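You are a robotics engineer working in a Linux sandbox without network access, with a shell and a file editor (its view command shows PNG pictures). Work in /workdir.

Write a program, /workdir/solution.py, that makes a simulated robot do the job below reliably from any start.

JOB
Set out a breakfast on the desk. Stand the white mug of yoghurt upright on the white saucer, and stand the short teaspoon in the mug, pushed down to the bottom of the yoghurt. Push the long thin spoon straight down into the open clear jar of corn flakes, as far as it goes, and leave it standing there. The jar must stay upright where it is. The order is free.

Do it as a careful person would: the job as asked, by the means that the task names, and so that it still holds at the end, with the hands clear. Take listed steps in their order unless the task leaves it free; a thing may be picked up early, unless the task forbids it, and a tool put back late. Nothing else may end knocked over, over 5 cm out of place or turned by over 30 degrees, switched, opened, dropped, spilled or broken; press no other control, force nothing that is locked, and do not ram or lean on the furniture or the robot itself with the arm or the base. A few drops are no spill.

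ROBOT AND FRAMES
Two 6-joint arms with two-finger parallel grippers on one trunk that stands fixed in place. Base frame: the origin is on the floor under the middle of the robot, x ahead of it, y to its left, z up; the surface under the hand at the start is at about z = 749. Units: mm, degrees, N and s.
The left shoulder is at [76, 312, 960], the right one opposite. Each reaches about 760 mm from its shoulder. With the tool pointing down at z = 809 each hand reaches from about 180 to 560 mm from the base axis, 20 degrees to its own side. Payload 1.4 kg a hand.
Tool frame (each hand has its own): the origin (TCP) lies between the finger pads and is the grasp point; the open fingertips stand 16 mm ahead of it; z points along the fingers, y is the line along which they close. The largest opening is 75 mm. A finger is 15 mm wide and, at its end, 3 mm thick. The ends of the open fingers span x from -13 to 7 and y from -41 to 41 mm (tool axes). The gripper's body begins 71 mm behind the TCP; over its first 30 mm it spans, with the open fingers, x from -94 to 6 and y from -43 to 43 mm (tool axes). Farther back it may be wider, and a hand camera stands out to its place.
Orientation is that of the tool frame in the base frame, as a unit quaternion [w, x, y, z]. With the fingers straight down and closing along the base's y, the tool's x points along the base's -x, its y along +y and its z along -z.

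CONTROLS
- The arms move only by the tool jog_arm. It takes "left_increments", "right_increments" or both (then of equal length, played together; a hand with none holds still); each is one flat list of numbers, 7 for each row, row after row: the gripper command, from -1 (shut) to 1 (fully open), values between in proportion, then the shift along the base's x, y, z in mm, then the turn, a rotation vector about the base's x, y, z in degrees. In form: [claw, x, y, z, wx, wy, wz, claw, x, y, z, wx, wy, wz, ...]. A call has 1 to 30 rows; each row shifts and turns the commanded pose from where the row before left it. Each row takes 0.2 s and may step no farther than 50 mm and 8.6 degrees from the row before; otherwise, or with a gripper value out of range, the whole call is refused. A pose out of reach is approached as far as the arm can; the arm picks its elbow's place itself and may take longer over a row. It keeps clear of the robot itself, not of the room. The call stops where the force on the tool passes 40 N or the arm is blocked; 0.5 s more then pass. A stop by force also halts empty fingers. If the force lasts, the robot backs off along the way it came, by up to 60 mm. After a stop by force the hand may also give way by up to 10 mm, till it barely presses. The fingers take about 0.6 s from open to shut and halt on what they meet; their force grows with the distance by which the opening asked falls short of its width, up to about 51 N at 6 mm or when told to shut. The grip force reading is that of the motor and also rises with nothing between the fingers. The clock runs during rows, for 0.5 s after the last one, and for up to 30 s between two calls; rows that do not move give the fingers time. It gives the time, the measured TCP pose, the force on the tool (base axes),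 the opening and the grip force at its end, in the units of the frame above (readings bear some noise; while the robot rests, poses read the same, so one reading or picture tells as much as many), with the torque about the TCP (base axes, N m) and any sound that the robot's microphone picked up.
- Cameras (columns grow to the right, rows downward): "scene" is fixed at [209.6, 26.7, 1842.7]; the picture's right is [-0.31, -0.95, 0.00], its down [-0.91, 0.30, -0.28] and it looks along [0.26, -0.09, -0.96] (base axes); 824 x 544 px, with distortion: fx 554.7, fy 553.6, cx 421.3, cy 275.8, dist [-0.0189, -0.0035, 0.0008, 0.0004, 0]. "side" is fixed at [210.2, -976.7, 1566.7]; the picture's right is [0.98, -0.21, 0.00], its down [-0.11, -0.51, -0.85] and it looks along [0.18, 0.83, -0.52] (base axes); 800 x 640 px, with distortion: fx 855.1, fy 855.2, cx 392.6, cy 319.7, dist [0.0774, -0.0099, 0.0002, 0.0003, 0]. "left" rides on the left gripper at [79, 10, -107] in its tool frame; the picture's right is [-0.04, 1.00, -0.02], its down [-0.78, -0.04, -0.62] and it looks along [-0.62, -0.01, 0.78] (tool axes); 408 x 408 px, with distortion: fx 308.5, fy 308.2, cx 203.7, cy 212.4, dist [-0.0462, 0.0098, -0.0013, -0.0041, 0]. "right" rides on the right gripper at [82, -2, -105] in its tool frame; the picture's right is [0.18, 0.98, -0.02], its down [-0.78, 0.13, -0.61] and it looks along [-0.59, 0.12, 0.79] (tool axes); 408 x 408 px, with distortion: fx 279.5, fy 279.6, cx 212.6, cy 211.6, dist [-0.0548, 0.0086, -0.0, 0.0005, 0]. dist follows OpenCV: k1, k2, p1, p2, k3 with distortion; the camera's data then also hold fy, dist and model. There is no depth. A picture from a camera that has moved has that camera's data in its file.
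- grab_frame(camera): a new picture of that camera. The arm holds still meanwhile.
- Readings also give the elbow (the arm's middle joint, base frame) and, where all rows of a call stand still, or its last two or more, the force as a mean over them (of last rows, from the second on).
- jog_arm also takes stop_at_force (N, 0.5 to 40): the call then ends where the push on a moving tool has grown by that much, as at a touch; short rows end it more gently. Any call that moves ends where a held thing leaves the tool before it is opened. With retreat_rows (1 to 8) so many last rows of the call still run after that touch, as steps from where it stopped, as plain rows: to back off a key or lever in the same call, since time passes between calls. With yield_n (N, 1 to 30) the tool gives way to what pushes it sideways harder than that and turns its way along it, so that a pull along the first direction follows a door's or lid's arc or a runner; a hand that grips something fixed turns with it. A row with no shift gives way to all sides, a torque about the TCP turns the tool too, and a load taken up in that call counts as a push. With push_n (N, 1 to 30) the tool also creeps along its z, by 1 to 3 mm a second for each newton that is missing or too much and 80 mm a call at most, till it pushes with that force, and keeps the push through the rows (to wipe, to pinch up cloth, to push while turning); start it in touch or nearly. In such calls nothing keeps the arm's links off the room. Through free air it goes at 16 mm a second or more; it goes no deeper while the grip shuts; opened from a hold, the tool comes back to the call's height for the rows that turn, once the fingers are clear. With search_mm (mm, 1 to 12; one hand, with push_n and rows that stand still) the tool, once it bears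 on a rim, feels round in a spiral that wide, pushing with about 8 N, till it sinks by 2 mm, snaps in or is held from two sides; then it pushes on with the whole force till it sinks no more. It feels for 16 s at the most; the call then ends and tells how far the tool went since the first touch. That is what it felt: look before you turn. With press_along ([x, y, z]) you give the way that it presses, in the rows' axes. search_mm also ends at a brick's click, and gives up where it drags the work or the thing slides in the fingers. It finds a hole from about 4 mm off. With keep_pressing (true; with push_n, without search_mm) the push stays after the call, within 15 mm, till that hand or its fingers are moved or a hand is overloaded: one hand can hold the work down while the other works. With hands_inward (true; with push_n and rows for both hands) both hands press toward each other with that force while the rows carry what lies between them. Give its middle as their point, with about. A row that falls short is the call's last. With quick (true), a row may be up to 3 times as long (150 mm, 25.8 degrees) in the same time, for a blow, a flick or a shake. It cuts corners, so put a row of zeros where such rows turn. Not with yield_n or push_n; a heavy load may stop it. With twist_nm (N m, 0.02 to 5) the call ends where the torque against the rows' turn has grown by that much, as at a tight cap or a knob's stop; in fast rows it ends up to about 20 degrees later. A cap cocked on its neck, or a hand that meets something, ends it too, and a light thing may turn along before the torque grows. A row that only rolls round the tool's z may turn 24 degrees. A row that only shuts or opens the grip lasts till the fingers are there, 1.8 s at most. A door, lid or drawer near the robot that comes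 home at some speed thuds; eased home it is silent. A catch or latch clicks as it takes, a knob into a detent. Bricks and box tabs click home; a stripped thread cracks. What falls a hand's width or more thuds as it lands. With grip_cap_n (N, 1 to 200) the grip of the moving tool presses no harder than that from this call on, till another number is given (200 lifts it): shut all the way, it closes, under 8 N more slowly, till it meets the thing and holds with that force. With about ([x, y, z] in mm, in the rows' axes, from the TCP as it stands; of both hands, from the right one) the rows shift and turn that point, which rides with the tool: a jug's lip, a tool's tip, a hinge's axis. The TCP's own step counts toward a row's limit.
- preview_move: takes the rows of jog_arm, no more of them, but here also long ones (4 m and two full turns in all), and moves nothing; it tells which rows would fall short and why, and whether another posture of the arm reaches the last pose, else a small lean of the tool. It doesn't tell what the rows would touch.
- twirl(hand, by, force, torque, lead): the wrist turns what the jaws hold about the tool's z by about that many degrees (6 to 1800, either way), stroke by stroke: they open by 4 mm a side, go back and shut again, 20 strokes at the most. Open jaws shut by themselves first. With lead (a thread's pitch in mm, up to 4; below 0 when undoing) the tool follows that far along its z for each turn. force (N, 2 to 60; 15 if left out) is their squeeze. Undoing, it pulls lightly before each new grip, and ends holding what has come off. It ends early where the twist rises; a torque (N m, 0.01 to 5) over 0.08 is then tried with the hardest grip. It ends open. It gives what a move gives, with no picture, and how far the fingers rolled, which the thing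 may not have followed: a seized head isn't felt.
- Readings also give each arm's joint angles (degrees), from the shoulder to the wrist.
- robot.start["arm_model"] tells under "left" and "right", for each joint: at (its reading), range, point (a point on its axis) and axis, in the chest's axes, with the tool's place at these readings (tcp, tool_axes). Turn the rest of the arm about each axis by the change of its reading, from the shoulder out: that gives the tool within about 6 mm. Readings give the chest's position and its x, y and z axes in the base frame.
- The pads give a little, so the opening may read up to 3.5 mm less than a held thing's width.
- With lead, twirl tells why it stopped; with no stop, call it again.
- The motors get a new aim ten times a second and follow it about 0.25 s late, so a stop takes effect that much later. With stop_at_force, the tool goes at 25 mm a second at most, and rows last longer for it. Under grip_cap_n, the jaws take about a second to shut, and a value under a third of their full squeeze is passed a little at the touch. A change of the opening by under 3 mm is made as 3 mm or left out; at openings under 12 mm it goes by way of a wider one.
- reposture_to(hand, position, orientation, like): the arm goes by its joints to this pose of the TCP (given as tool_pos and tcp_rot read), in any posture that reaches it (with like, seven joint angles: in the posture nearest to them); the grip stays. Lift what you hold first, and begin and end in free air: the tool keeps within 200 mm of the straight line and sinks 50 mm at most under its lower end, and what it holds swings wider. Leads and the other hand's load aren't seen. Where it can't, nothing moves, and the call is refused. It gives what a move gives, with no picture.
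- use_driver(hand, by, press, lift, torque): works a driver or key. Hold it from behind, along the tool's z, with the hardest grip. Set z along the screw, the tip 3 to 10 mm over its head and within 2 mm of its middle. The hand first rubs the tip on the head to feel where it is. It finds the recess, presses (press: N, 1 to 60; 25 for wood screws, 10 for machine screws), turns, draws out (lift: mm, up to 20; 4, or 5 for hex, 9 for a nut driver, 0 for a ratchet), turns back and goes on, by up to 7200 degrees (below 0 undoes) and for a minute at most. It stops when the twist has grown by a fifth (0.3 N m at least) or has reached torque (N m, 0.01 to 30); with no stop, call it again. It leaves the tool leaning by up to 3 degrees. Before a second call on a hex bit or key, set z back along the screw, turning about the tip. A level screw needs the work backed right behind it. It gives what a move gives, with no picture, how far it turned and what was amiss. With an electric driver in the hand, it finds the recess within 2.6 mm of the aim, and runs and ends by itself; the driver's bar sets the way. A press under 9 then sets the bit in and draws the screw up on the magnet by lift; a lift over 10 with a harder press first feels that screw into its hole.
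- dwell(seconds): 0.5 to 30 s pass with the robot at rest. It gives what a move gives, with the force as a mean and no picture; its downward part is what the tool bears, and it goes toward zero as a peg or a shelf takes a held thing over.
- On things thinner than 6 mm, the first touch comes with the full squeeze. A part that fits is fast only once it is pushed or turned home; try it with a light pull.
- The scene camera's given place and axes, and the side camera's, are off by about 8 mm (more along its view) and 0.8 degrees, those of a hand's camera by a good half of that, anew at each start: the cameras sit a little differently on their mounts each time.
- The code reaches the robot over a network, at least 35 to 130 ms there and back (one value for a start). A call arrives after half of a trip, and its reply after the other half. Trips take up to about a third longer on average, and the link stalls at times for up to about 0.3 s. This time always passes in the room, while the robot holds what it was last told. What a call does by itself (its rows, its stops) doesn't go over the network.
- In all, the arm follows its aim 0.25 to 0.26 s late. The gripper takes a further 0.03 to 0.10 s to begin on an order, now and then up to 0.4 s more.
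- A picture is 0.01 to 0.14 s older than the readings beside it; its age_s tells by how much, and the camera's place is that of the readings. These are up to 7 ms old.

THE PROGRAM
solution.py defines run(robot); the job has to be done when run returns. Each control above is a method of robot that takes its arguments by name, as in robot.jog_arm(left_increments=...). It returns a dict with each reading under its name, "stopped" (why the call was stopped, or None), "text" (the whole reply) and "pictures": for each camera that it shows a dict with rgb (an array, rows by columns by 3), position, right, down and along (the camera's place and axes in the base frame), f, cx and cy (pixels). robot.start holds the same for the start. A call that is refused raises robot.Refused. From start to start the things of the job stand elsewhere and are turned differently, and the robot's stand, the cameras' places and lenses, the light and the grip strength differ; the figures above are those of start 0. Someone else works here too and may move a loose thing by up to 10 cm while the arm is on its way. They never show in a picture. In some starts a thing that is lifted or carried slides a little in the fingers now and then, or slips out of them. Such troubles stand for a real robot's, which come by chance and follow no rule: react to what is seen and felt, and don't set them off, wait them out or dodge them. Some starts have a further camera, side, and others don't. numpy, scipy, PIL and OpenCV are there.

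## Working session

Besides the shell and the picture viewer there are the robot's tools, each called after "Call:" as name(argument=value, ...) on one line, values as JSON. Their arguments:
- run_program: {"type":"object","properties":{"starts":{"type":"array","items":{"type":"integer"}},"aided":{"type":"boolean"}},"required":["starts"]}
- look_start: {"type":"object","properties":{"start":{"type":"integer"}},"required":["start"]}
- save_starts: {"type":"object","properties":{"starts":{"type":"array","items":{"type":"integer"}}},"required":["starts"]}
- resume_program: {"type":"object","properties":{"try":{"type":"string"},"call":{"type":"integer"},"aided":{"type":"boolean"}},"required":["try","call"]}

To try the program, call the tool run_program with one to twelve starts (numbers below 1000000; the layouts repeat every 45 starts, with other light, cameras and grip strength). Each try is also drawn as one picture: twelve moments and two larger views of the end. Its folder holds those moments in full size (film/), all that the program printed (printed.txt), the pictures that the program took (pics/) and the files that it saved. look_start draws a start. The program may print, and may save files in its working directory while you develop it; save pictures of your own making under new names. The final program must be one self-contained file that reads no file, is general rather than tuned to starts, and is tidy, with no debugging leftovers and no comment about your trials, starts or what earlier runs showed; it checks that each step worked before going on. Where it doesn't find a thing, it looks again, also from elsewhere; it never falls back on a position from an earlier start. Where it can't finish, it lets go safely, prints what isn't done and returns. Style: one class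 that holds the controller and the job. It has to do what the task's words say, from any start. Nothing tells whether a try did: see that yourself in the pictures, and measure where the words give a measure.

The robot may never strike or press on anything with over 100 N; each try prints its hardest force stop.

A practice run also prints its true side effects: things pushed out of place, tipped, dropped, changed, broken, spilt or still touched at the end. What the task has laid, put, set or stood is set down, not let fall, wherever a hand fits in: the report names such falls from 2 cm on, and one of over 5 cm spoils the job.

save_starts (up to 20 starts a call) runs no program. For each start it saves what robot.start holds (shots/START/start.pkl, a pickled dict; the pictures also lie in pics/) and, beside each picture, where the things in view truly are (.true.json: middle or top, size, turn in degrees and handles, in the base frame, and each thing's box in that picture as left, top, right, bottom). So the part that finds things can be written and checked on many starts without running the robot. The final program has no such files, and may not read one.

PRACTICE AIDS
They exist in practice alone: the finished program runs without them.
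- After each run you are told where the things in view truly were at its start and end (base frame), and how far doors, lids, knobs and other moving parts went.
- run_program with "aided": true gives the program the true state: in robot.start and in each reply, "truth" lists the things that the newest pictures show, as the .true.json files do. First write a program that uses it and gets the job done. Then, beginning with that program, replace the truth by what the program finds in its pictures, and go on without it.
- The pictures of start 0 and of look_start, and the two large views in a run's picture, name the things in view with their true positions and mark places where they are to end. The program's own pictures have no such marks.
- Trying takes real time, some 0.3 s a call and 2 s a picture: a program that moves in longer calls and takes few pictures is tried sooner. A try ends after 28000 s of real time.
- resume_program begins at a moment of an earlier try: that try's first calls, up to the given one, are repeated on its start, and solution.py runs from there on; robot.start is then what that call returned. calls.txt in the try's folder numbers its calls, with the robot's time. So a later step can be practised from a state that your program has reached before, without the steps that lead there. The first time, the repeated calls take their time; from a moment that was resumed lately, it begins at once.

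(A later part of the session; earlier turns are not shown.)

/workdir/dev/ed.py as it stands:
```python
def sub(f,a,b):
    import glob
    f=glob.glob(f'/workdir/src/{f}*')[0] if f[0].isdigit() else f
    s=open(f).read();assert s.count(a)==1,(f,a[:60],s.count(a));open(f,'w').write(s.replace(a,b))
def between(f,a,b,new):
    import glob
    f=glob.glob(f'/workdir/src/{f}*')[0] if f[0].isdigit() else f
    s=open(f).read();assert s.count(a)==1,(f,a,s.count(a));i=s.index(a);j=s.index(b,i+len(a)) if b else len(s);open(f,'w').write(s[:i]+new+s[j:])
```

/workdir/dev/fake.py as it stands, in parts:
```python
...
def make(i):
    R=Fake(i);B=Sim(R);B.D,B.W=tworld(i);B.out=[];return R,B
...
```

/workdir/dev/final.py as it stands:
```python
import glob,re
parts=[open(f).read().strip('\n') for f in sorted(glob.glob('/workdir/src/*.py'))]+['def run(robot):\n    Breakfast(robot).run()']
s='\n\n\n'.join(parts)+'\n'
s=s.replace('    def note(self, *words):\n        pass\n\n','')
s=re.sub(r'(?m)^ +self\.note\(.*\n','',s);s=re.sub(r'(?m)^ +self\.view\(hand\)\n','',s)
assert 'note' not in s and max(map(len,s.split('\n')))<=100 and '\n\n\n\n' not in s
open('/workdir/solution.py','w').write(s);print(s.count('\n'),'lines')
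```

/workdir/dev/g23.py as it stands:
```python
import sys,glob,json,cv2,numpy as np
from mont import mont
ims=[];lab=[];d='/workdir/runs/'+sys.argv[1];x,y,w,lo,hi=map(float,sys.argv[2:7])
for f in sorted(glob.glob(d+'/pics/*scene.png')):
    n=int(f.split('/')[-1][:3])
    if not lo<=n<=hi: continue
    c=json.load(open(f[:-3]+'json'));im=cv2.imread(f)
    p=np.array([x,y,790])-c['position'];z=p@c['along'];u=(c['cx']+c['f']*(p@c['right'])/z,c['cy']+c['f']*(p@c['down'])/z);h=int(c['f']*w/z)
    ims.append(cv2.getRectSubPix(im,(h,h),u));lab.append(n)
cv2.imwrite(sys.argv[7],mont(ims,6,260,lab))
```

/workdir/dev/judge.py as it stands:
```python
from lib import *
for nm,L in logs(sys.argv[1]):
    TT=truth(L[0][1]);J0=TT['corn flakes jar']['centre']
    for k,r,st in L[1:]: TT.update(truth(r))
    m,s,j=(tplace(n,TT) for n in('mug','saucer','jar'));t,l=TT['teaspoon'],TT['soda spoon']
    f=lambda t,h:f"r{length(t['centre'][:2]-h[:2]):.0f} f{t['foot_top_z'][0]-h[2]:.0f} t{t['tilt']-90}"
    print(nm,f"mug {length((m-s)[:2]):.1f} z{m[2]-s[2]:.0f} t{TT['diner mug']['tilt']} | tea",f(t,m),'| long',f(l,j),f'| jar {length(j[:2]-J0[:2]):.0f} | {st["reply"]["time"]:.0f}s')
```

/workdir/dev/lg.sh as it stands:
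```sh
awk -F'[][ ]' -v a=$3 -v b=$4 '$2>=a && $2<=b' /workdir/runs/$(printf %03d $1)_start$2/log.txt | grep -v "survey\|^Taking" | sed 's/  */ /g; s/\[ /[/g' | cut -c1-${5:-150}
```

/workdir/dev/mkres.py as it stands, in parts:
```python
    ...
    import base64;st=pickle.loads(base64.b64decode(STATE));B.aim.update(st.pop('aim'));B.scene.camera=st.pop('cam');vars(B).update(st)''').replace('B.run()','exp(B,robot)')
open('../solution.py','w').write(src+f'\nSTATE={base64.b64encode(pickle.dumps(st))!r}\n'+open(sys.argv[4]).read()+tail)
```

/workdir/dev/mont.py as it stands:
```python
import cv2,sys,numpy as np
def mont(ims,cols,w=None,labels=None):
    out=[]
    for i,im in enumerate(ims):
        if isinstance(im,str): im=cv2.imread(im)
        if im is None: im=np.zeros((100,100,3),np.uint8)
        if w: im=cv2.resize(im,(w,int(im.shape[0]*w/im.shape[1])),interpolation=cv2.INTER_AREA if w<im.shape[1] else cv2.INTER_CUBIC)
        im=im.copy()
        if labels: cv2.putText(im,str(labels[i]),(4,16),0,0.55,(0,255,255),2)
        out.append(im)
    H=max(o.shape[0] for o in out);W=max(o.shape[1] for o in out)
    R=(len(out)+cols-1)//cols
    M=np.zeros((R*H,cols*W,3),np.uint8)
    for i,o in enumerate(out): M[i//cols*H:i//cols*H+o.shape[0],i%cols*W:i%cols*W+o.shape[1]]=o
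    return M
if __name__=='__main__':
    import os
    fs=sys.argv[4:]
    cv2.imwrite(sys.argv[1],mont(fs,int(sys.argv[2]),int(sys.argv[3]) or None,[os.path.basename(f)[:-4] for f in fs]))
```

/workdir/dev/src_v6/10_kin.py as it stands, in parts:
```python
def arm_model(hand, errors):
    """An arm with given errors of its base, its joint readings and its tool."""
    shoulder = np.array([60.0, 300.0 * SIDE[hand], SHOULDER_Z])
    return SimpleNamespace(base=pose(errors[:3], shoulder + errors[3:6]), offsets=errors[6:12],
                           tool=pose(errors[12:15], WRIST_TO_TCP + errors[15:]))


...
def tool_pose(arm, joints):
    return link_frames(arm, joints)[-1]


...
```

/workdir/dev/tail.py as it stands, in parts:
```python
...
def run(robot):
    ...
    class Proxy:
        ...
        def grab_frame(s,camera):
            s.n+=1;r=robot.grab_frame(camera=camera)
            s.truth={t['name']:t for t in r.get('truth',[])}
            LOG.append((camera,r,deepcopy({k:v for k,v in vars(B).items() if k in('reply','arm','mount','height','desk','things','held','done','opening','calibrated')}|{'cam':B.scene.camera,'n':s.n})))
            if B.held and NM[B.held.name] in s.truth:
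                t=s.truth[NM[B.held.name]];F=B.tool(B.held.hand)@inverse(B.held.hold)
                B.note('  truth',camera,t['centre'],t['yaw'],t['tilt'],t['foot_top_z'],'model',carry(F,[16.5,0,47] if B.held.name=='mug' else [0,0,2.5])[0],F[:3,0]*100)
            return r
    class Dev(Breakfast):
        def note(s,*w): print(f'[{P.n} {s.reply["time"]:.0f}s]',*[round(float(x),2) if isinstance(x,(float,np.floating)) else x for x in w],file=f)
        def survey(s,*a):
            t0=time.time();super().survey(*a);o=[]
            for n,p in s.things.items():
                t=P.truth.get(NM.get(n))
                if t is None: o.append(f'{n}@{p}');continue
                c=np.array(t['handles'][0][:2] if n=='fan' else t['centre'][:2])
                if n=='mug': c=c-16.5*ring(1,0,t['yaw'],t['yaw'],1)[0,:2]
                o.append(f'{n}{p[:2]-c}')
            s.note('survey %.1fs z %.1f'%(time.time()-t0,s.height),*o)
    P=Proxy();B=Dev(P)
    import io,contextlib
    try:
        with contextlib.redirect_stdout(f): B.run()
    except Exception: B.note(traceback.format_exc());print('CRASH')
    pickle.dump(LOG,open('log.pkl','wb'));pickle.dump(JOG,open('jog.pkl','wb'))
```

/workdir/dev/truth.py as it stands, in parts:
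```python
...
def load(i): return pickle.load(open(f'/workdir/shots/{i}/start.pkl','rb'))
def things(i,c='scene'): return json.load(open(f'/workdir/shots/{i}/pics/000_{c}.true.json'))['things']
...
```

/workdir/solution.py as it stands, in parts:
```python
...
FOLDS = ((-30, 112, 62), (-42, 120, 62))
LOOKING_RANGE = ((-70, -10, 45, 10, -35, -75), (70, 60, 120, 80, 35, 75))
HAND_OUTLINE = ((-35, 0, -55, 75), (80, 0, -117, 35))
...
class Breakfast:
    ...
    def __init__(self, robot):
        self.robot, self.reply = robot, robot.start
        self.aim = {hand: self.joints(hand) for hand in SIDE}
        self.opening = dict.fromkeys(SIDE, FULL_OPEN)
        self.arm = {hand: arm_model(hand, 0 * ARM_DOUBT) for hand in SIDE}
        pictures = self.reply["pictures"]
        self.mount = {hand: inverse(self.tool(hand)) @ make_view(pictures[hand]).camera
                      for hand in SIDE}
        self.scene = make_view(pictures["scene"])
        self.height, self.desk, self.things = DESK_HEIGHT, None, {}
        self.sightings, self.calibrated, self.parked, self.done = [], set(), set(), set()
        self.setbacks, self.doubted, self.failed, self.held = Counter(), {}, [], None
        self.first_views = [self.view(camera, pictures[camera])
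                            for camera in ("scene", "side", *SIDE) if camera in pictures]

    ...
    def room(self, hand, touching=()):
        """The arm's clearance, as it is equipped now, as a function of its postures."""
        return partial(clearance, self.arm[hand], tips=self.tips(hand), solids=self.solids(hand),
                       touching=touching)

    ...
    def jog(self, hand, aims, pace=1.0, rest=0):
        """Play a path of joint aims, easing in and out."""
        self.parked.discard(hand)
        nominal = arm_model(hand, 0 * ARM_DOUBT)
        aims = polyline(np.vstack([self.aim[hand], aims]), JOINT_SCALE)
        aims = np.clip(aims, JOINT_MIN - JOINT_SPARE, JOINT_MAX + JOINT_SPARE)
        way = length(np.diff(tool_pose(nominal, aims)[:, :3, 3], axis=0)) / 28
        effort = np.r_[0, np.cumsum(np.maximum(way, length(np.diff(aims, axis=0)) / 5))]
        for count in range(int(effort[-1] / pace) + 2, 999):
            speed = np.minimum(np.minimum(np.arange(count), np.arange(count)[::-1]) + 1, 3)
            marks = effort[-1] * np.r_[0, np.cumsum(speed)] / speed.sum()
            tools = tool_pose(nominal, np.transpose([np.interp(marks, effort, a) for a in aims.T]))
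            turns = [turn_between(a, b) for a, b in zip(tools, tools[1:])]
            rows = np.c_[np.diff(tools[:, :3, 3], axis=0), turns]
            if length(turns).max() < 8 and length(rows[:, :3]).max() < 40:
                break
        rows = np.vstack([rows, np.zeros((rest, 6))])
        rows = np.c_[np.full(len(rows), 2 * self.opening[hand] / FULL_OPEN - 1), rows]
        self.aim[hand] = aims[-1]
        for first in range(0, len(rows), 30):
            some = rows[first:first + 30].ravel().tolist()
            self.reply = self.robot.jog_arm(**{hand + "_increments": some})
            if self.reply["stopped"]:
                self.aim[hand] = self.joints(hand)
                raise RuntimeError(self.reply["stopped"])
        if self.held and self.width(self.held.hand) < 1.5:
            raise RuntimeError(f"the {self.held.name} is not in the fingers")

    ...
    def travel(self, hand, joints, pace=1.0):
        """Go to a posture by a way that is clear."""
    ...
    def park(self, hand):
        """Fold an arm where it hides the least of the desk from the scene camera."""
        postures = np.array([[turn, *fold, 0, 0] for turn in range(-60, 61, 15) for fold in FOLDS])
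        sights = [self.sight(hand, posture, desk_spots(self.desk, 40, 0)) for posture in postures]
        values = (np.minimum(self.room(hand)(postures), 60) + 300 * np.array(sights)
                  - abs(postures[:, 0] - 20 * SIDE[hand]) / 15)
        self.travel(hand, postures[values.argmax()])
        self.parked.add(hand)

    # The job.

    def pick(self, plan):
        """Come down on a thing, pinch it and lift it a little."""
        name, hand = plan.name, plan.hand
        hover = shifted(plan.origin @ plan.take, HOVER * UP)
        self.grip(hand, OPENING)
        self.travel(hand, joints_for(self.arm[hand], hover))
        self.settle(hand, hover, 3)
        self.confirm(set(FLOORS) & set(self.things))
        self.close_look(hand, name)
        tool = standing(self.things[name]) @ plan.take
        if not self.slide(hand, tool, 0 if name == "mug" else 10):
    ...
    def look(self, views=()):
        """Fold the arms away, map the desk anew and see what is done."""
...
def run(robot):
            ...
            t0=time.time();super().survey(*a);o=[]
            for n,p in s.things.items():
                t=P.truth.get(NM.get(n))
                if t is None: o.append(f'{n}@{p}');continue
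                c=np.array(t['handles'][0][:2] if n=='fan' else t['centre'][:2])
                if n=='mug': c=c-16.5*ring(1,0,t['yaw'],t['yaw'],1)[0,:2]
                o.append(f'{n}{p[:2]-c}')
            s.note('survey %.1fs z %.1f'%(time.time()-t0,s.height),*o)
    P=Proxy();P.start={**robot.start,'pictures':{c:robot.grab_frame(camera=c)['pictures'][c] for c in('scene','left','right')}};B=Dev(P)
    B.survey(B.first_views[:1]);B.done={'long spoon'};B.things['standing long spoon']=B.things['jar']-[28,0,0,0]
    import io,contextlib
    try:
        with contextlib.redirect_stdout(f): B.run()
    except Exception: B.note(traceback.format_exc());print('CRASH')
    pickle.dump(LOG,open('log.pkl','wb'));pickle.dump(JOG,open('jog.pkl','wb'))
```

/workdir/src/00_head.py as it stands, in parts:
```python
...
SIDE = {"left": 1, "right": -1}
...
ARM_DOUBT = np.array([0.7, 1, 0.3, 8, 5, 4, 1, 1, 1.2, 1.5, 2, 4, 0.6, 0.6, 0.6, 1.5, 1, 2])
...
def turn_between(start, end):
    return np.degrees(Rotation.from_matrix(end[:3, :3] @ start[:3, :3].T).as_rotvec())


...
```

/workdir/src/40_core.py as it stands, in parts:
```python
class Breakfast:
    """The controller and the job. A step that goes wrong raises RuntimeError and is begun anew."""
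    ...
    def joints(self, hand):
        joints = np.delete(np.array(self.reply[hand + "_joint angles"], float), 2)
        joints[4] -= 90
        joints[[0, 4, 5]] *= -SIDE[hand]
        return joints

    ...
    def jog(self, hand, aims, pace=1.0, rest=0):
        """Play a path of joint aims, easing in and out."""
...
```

View /workdir/dev/m2.png

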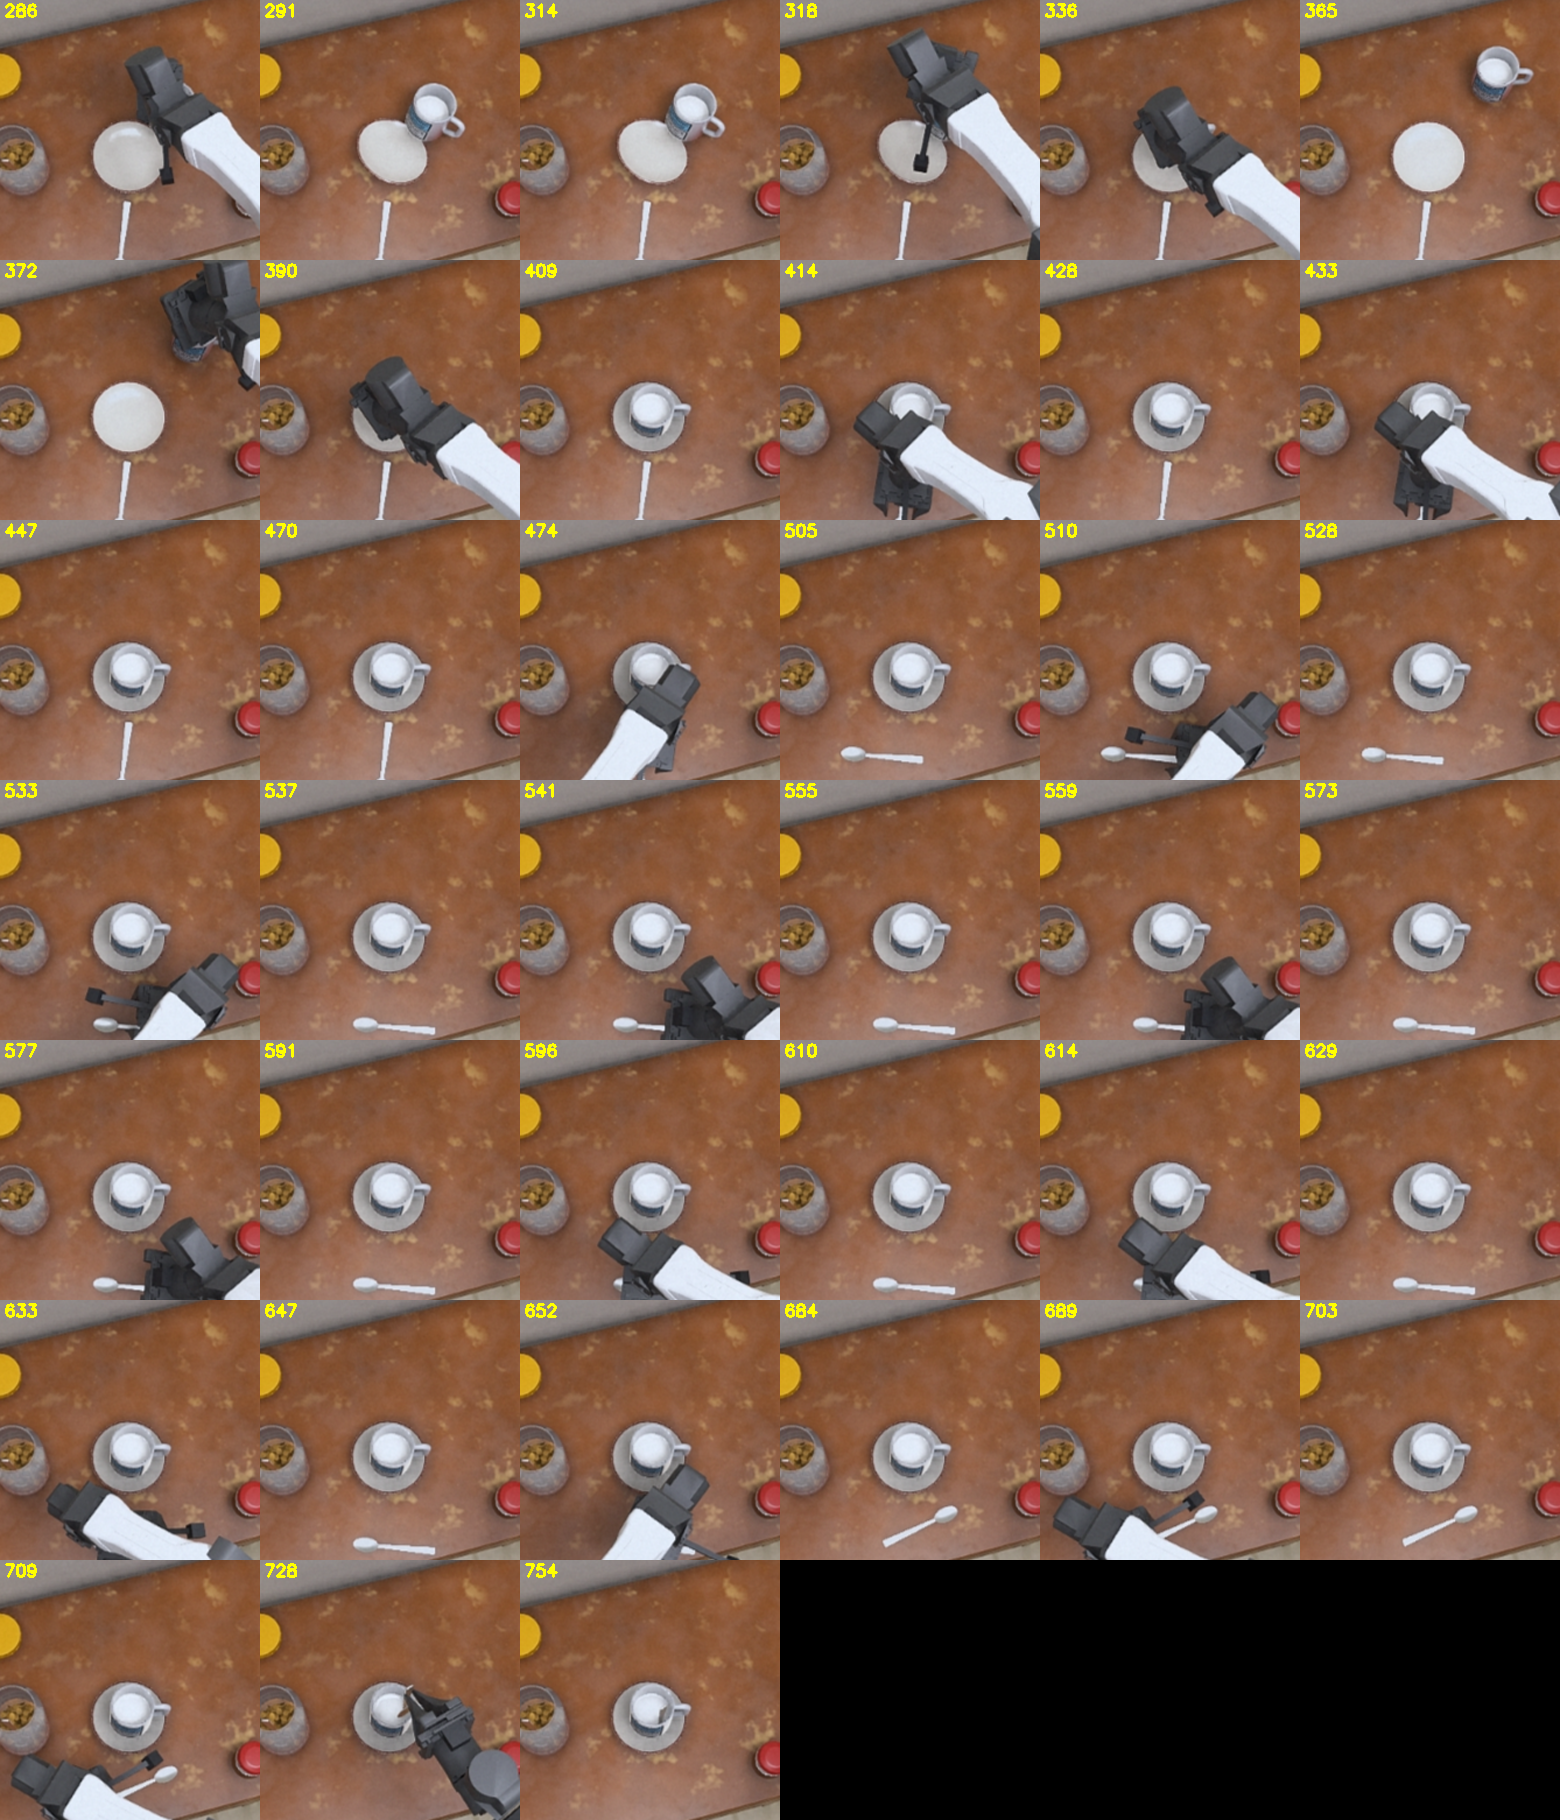

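```bash
cd /workdir/dev; export OMP_NUM_THREADS=1; sh lg.sh 46 867923 253 259 140; cat > g27.py <<'E'
from lib import *
for d in ('045_start867923','046_start867923','045_start45019','045_start446509','045_start467724','045_start90019'):
    J=pickle.load(open(f'../runs/{d}/jog.pkl','rb'));L=pickle.load(open(f'../runs/{d}/log.pkl','rb'));s=L[0][1]
    print(d,'start right',s['right_tool_pos'],s['right_width'],s['right_contact_force'])
    for hand in SIDE:
        N=arm_model(hand,0*ARM_DOUBT);o=[]
        for n,h,aim,rows,r,held in J:
            if h!=hand or held: continue
            q=Breakfast.joints(SimpleNamespace(reply=r),h);A,M=tool_pose(N,aim),tool_pose(N,q)
            if M[2,3]>800:o.append(np.r_[(M-A)[:3,3],turn_between(A,M)])
        print('  ',hand,'measured - aim in free air',np.median(o,0),len(o))
E
python3 g27.py
```

```text
[253 1014s] step [-0.5 -0.1 -0.2] [-0.3 -0.1 0.1] z 29.7 [0.5, 0.2, 1.2] 44.2
[254 1015s] step [-0.4 -0.3 -0.7] [-0.2 0.1 -0. ] z 26.7 [1.5, 0.2, 3.0] 44.2
[255 1016s] step [-1.3 -0.5 -0.9] [-0.4 0.3 0.1] z 19.7 [-1.9, -0.9, 2.1] 44.2
[256 1017s] step [-0.2 -0.7 4.6] [0.1 -0.3 -0.1] z 18.3 [-1.0, -0.7, 5.5] 44.2
[257 1018s] step [-0.1 -0.6 5.5] [0.1 -0.3 -0.1] z 17.8 [-6.4, -2.7, 12.5] 44.0
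[258 1020s] down 9.56
[259 1022s] TROUBLE the teaspoon is not in the fingers
045_start867923 start right [394.3, -299.8, 884.3] 75.0 [0.3, -0.8, 0.0]
   left measured - aim in free air [-0.1  0.3 -0.2  0.2  0.2  0. ] 54
   right measured - aim in free air [ 0.2 -0.5  0.7 -0.2  0.1  0.1] 40
046_start867923 start right [604.7, -136.8, 841.4] 9.9 [0.6, 0.5, -1.9]
   left measured - aim in free air [ 0.9  0.9  1.9 -0.   0.1 -0. ] 42
   right measured - aim in free air [14.8 -0.5 20.   1.8 -3.3 -0.4] 111
045_start45019 start right [398.1, -299.8, 883.9] 75.1 [-0.5, 1.1, -0.1]
   left measured - aim in free air [-0.2  1.1 -2.5  0.6 -0.  -0.2] 51
   right measured - aim in free air [ 1.4 -0.9  3.4  0.1 -0.4 -0. ] 97
045_start446509 start right [398.2, -300.8, 884.1] 74.9 [-0.6, 0.0, -0.5]
   left measured - aim in free air [ 0.6 -0.3  0.   0.3  0.2 -0. ] 34
   right measured - aim in free air [ 0.8 -1.8  1.7 -0.2  0.1 -0.1] 48
045_start467724 start right [396.9, -300.5, 884.7] 74.9 [-0.9, 0.1, 0.2]
   left measured - aim in free air [ 0.7  1.4 -1.3  0.1  0.1  0. ] 42
   right measured - aim in free air [ 0.6 -1.1  0.7 -0.   0.1 -0.1] 55
045_start90019 start right [398.2, -299.8, 884.1] 75.0 [0.2, 0.8, 0.6]
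   left measured - aim in free air [ 0.4 -0.2 -0.7  0.3  0.3 -0.1] 35
   right measured - aim in free air [-0.3  0.4  1.5 -0.1  0.  -0.1] 58
```

```bash
cd /workdir/dev; export OMP_NUM_THREADS=1; cat > g28.py <<'E'
from lib import *
import re
for d in sorted(glob.glob('../runs/0[34]*')):
    if not os.path.exists(d+'/jog.pkl') or '046_' in d: continue
    txt=open(d+'/log.txt').read()
    stops=[(int(m[1]),m[2],m[3][:22]) for m in re.finditer(r'\[(\d+) \d+s\] TROUBLE stopped[^(]*\((\w+) hand\): (.*)',txt)]
    if not stops: continue
    J=pickle.load(open(d+'/jog.pkl','rb'))
    for k,(n0,hand,why) in enumerate(stops):
        n1=min([n for n,h,_ in stops if h==hand and n>n0]+[9999]);N=arm_model(hand,0*ARM_DOUBT);o=[];b=[];what=None
        for n,h,aim,rows,r,held in J:
            if h!=hand: continue
            if n<n0: what=held
            if held: continue
            q=Breakfast.joints(SimpleNamespace(reply=r),h);A,M=tool_pose(N,aim),tool_pose(N,q)
            if M[2,3]>800 and n0<n<n1:o.append(np.r_[(M-A)[:3,3],turn_between(A,M)])
        miss=sum(n0<int(m[1])<n1 for m in re.finditer(r'\[(\d+) \d+s\] TROUBLE the .* is not in the fingers',txt))
        if len(o)>5: print(d[8:],n0,hand,what,why,np.median(o,0),len(o),'misses',miss)
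E
python3 g28.py | tail -50
```

```text
031_start1005 107 right mug the held thing left th [ 0.4 -0.9 -3.6 -0.1  0.3  0. ] 32 misses 0
031_start1029 57 left None the force on the tool  [ 0.7  1.7 -7.5  0.6  0.2 -0.2] 20 misses 0
031_start1059 109 right mug the held thing left th [ 0.9  0.4 -1.2 -0.1  0.2 -0.1] 35 misses 0
031_start28 157 right mug the held thing left th [ 1.6 -2.   6.6  0.2 -0.7 -0.2] 13 misses 0
031_start28 183 right mug the held thing left th [-0.9 -0.3 -3.7  0.1  0.3  0. ] 27 misses 0
031_start38 84 right long spoon the held thing left th [-1.   1.2 -1.1  0.1  0.3 -0. ] 58 misses 0
031_start43 143 right mug the held thing left th [ 1.  -0.4 -1.3 -0.1  0.2  0. ] 64 misses 5
031_start44 66 left long spoon the held thing left th [-1.6  1.1  2.2  0.3  0.1  0. ] 7 misses 0
031_start44 87 left long spoon the held thing left th [-0.9  1.6  0.7  0.4 -0.1  0. ] 8 misses 0
041_start3042 189 right mug the held thing left th [-0.2  0.  -3.2 -0.1  0.2 -0.1] 26 misses 0
041_start3089 41 left long spoon the held thing left th [-3.  -0.4 -2.3 -0.2  0.3  0. ] 7 misses 0
041_start3089 61 left long spoon the held thing left th [-1.2 -1.  -3.2 -0.2  0.5 -0.1] 6 misses 0
041_start3089 81 left long spoon the held thing left th [  0.9   0.8 -10.7   0.3   0.8  -0.2] 21 misses 0
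041_start3089 209 right teaspoon the held thing left th [-1.  -0.6 -2.5 -0.1  0.3 -0.1] 19 misses 0
045_start45019 169 right mug the held thing left th [ 1.9 -1.8  9.   0.3 -0.4 -0.1] 12 misses 0
045_start45019 191 right mug the held thing left th [ 2.1 -1.   5.5  0.  -0.5 -0.1] 33 misses 0
045_start45019 312 right teaspoon the held thing left th [ 0.2 -0.5 -2.  -0.1  0.1  0. ] 6 misses 0
045_start45019 335 right teaspoon the held thing left th [-0.5 -0.4 -3.  -0.   0.4 -0.1] 6 misses 0
045_start45019 356 right teaspoon the held thing left th [-2.3 -1.1 -3.8 -0.4  0.6  0. ] 9 misses 0
```

```bash
cd /workdir/dev; export OMP_NUM_THREADS=1; cat > e62.py <<'E'
from ed import *
sub('00','''LOOKING_RANGE =''','''SWAY = 2.5 * np.array([1.0, -1, 1, -1, 1, 1])  # enough to turn each joint's friction round
LOOKING_RANGE =''')
sub('40','''        self.aim = {hand: self.joints(hand) for hand in SIDE}
''','''        self.aim, self.aim_lost = {hand: self.joints(hand) for hand in SIDE}, set()
''')
sub('40','''                self.aim[hand] = self.joints(hand)
''','''                self.aim[hand] = self.joints(hand)
                self.aim_lost.add(hand)
''')
sub('40','''        self.travel(hand, postures[values.argmax()])
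        self.parked.add(hand)
''','''        self.travel(hand, postures[values.argmax()])
        if hand in self.aim_lost:
            self.find_aim(hand)
        self.parked.add(hand)

    def find_aim(self, hand):
        """Learn where a stop has left an arm's aim: the joints trail it alike to and fro."""
        lags = []
        for sway in (SWAY, -SWAY):
            self.jog(hand, self.aim[hand] + sway, 0.4, rest=1)
            lags.append(self.aim[hand] - self.joints(hand))
        self.note("lags", *lags)
        self.aim[hand] = self.aim[hand] - np.mean(lags, 0)
        self.aim_lost.discard(hand)
''')
E
python3 e62.py
cat > mkres2.py <<'E'
import glob
src=''.join(open(f).read() for f in sorted(glob.glob('/workdir/src/*.py')))
tail=open('tail.py').read().replace('P=Proxy();B=Dev(P)','''P=Proxy();P.start={**robot.start,'pictures':{c:robot.grab_frame(camera=c)['pictures'][c] for c in('scene','left','right')}};B=Dev(P)
    B.survey(B.first_views[:1]);B.done={'long spoon'};B.things['standing long spoon']=B.things['jar']-[28,0,0,0];B.aim_lost=set(SIDE)''')
open('../solution.py','w').write(src+tail)
E
python3 mkres2.py
cat > g29.py <<'E'
from fake import *
o=[]
for i in [i for i in TR.STARTS if i<45]:
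    R,B=make(i);B.survey(B.first_views[:1]);B.look()
    for h in SIDE: o.append(B.room(h)(np.array([B.aim[h],B.aim[h]+SWAY])))
o=np.array(o);print('room parked / swayed: least',o.min(0),'median',np.median(o,0))
E
python3 g29.py
```

```text
room parked / swayed: least [52.8 49.3] median [78.5 78.4]
```

Call:
resume_program(try="043_start867923", call=247, aided=true)

```text
start 867923: the program ran to its end; ended at 786 s after 156 calls; force stops 0; side effects: none; picture: runs/047_start867923/film.png
truly, at the start (base frame, mm): diner mug middle [731.0, -56.0, 792.0], turned -138.0 degrees; saucer middle [535.0, -78.0, 756.0], turned 91.0 degrees; teaspoon middle [380.0, -35.0, 748.0], turned 162.0 degrees; soda spoon middle [433.0, 205.0, 748.0], turned 92.0 degrees; corn flakes jar middle [549.0, 123.0, 820.0], turned 107.0 degrees; dial middle [407.0, -281.0, 793.0], turned to 0.0 degrees (shut 0.0, open 355.0); kitchen timer middle [407.0, -281.0, 762.0], turned -106.0 degrees; desk fan speed dial middle [562.0, 355.0, 792.0], turned to 0.0 degrees (shut 0.0, open 120.0); desk fan middle [612.0, 306.0, 945.0], turned -135.0 degrees; desk fan vanes middle [582.0, 335.0, 1010.0], turned to 0.0 degrees (shut 0.0, open 180.0); desk drawer middle [471.0, -13.0, 637.0], slid to 0.0 (shut 0.0, open 300.0); permit file drawer middle [500.0, -713.0, 787.0], slid to 0.0 (shut 0.0, open 360.0)
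truly, at the end (base frame, mm): diner mug middle [511.0, -73.0, 801.0], turned -139.0 degrees; saucer middle [523.0, -61.0, 756.0], turned 99.0 degrees; teaspoon middle [499.0, -76.0, 836.0], turned 30.0 degrees; soda spoon middle [521.0, 126.0, 857.0], turned -11.0 degrees; corn flakes jar middle [549.0, 123.0, 820.0], turned 107.0 degrees; dial middle [407.0, -281.0, 793.0], turned to 0.0 degrees (shut 0.0, open 355.0); kitchen timer middle [407.0, -281.0, 762.0], turned -106.0 degrees; desk fan vanes middle [582.0, 335.0, 1010.0], turned to 0.0 degrees (shut 0.0, open 180.0); desk fan speed dial middle [562.0, 355.0, 792.0], turned to 0.0 degrees (shut 0.0, open 120.0); desk fan middle [612.0, 306.0, 945.0], turned -135.0 degrees
truly, parts that move: dial turns from 0 (shut) to 355 (open) degrees: 0 at the start, 0 to 0 on the way, 0 at the end; desk fan speed dial turns from 0 (shut) to 120 (open) degrees: 0 at the start, 0 to 0 on the way, 0 at the end; desk fan vanes turns from 0 (shut) to 180 (open) degrees: 0 at the start, 0 to 0 on the way, 0 at the end; desk drawer slides from 0 (shut) to 300 (open) mm: 0 at the start, 0 to 0 on the way, 0 at the end; permit file drawer slides from 0 (shut) to 360 (open) mm: 0 at the start, 0 to 0 on the way, 0 at the end
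```

```bash
cd /workdir/dev; export OMP_NUM_THREADS=1; python3 judge.py '047*'; python3 brief.py 047 | cut -c1-300; grep lags ../runs/047_start867923/log.txt; sed -i "s/for d in (.*):/for d in sys.argv[1:]:/" g27.py; python3 g27.py 047_start867923; python3 g23.py 047_start867923 580 -78 480 0 999 m2.png
```

```text
047_867923 mug 1.3 z9 t0 | tea r28 f7 t8 | long r28 f4 t5 | jar 0 | 786s
== 047:867923 lags [0.1 -0.3 0.5 -0.7 0.2 0.1] [-0.3 0.4 -0.6 0.3 -0.4 -0.6] lags [-0.6 -0.9 3. 1.7 -0.1 -0.4] [-1.3 -0.4 2.2 2.4 -0.8 -1.7] 
7 mug R26 z0.9  
28 mug R29 z0.9  cl0.55 down=0.7 shut=7.3 t1 t1 bottom=1.0 t2 off2.76 
70 tea R~21 z1. 31.5/16. cl0.88 down=1.5 shut=21.8 t0 t1 bottom=0.8 t0 off2.76 
106 tea R28 z1. -51.5/18. cl0.98 down=2.4 shut=11.0 t0 t95 touch=1.9 bottom=0.9 t96 off2.61
[3 528s] lags [ 0.1 -0.3  0.5 -0.7  0.2  0.1] [-0.3  0.4 -0.6  0.3 -0.4 -0.6]
[6 537s] lags [-0.6 -0.9  3.   1.7 -0.1 -0.4] [-1.3 -0.4  2.2  2.4 -0.8 -1.7]
047_start867923 start right [604.7, -136.8, 841.4] 9.9 [0.6, 0.5, -1.9]
   left measured - aim in free air [-0.9 -0.   0.5  0.1 -0.1 -0.3] 3
   right measured - aim in free air [-0.9  0.3  0.5 -0.2 -0.1 -0. ] 46
```

View /workdir/dev/m2.png

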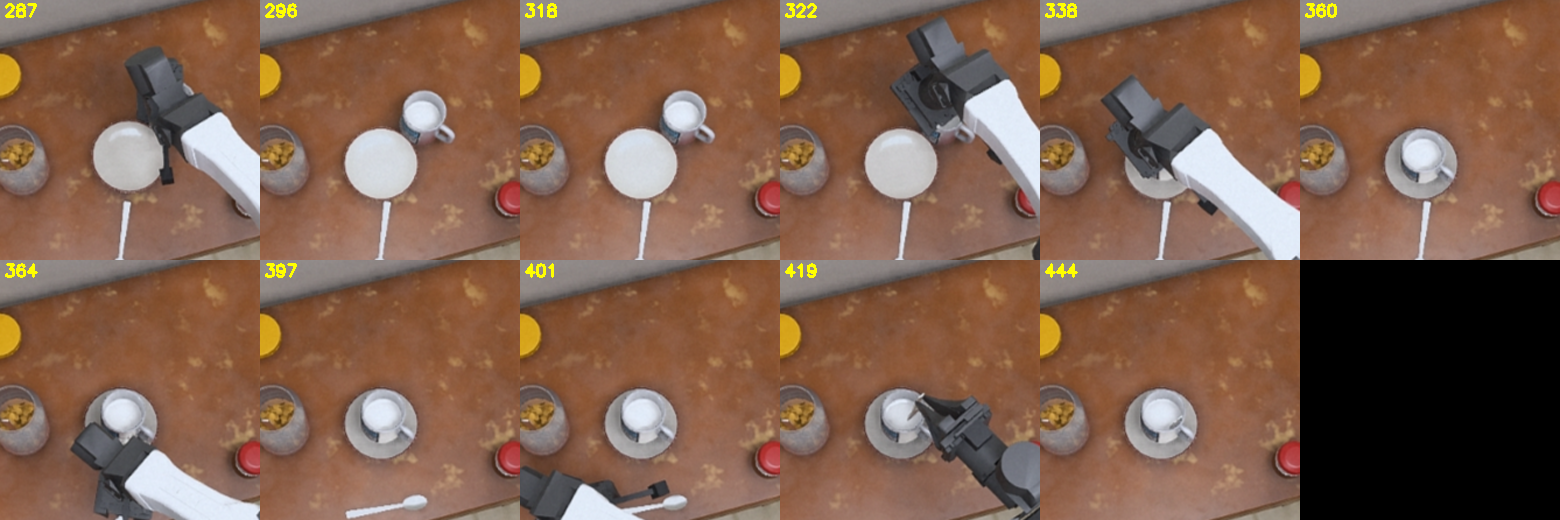

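```bash
cd /workdir/dev; python3 final.py; cp ../solution.py final_b.py; rm -rf src_v7; cp -r ../src src_v7; diff final_a.py final_b.py; python3 -m pyflakes ../solution.py 2>&1 | head -3; python3 -c "
import glob
used={int(d.split('start')[1].split('_')[0]) for d in glob.glob('../runs/*_start*')}|{int(d.split('/')[-1]) for d in glob.glob('../shots/*')}
for L in ([125217,851525,447228,778906,734564,510992,666343,429082,902468,112440],[178593,759380,621047,247738,508892,228640,725513,626316,62314,989824],[118938,827456,849445,467109,506045]): print([s%45 for s in L],set(L)&used)"
```

```text
1456 lines
29a30
> SWAY = 2.5 * np.array([1.0, -1, 1, -1, 1, 1])  # enough to turn each joint's friction round
63,64c64,67
< # How deep the fingers reach below the mug's rim, by the tool's lean from straight down.
< RIM_DEPTHS = {0: 18, 20: 19, 40: 20, 50: 20, 57: 19, 63: 17, 69: 14, 75: 11}
---
> # Pinches of the mug: the tool's lean from straight down, how deep the fingers reach below the rim,
> # and how far short of the mug's middle they stop, which gains reach.
> RIM_PINCHES = ((0, 18, 0), (20, 19, 0), (40, 20, 0), (50, 20, 0), (57, 19, 0), (63, 17, 0),
>                (69, 14, 0), (75, 11, 0), (66, 12, 4), (69, 11, 4))
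780a784,786
>     if name == "saucer":
>         rim = [ball(place[:3] + point, 12) for point in ring(60, SAUCER_HEIGHT - 12)[::2]]
>         solids[name] = [drum(frame, SAUCER_RADIUS, FLOORS[name] + 2), *rim]
834c840
<     for (lean, depth), side, turn in product(RIM_DEPTHS.items(), (-1, 1), range(0, 360, 10)):
---
>     for (lean, depth, short), side, turn in product(RIM_PINCHES, (-1, 1), range(0, 360, 10)):
840,841c846,848
<         tool = hinge(2, turn) @ shifted(tool, corner - lowest)
<         yield tool, tool, (lean / 20) ** 2, 18 * (lean > 45)
---
>         hold = shifted(tool, corner - lowest)
>         yield (hinge(2, turn) @ shifted(hold, (-short, 0, 0)), hinge(2, turn) @ hold,
>                (lean / 20) ** 2 + 2 * short, 18 * (lean > 45))
921c928
<         self.aim = {hand: self.joints(hand) for hand in SIDE}
---
>         self.aim, self.aim_lost = {hand: self.joints(hand) for hand in SIDE}, set()
1205a1213
>                 self.aim_lost.add(hand)
1282a1291,1292
>         if hand in self.aim_lost:
>             self.find_aim(hand)
1284a1295,1303
>     def find_aim(self, hand):
>         """Learn where a stop has left an arm's aim: the joints trail it alike to and fro."""
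>         lags = []
>         for sway in (SWAY, -SWAY):
>             self.jog(hand, self.aim[hand] + sway, 0.4, rest=1)
>             lags.append(self.aim[hand] - self.joints(hand))
>         self.aim[hand] = self.aim[hand] - np.mean(lags, 0)
>         self.aim_lost.discard(hand)
> 
1359,1360c1378,1382
<         """Free the hand after a step has gone wrong."""
<         plan = self.held
---
>         """Free the hand after a step has gone wrong; a mug that had no footing gets a new one."""
>         plan, frames = self.held, self.held.origin[None]
>         if plan.name == "mug" and self.elbow_room("mug", plan.origin) < 0:
>             frames = self.free_poses("mug")
>             frames = frames[length((frames - plan.origin)[:, :3, 3]).argsort()[:240]]
1363c1385
<                 self.set_down(plan.origin[None], min(plan.rise, HOVER))
---
>                 self.set_down(frames, min(plan.rise, HOVER))
1392a1415,1416
>             for hand in sorted(set(SIDE) - self.calibrated):
>                 self.calibrate(hand)
python3.13: No module named pyflakes
[27, 35, 18, 1, 29, 17, 28, 7, 38, 30] set()
[33, 5, 2, 13, 32, 40, 23, 6, 34, 4] set()
[3, 41, 25, 9, 20] set()
```

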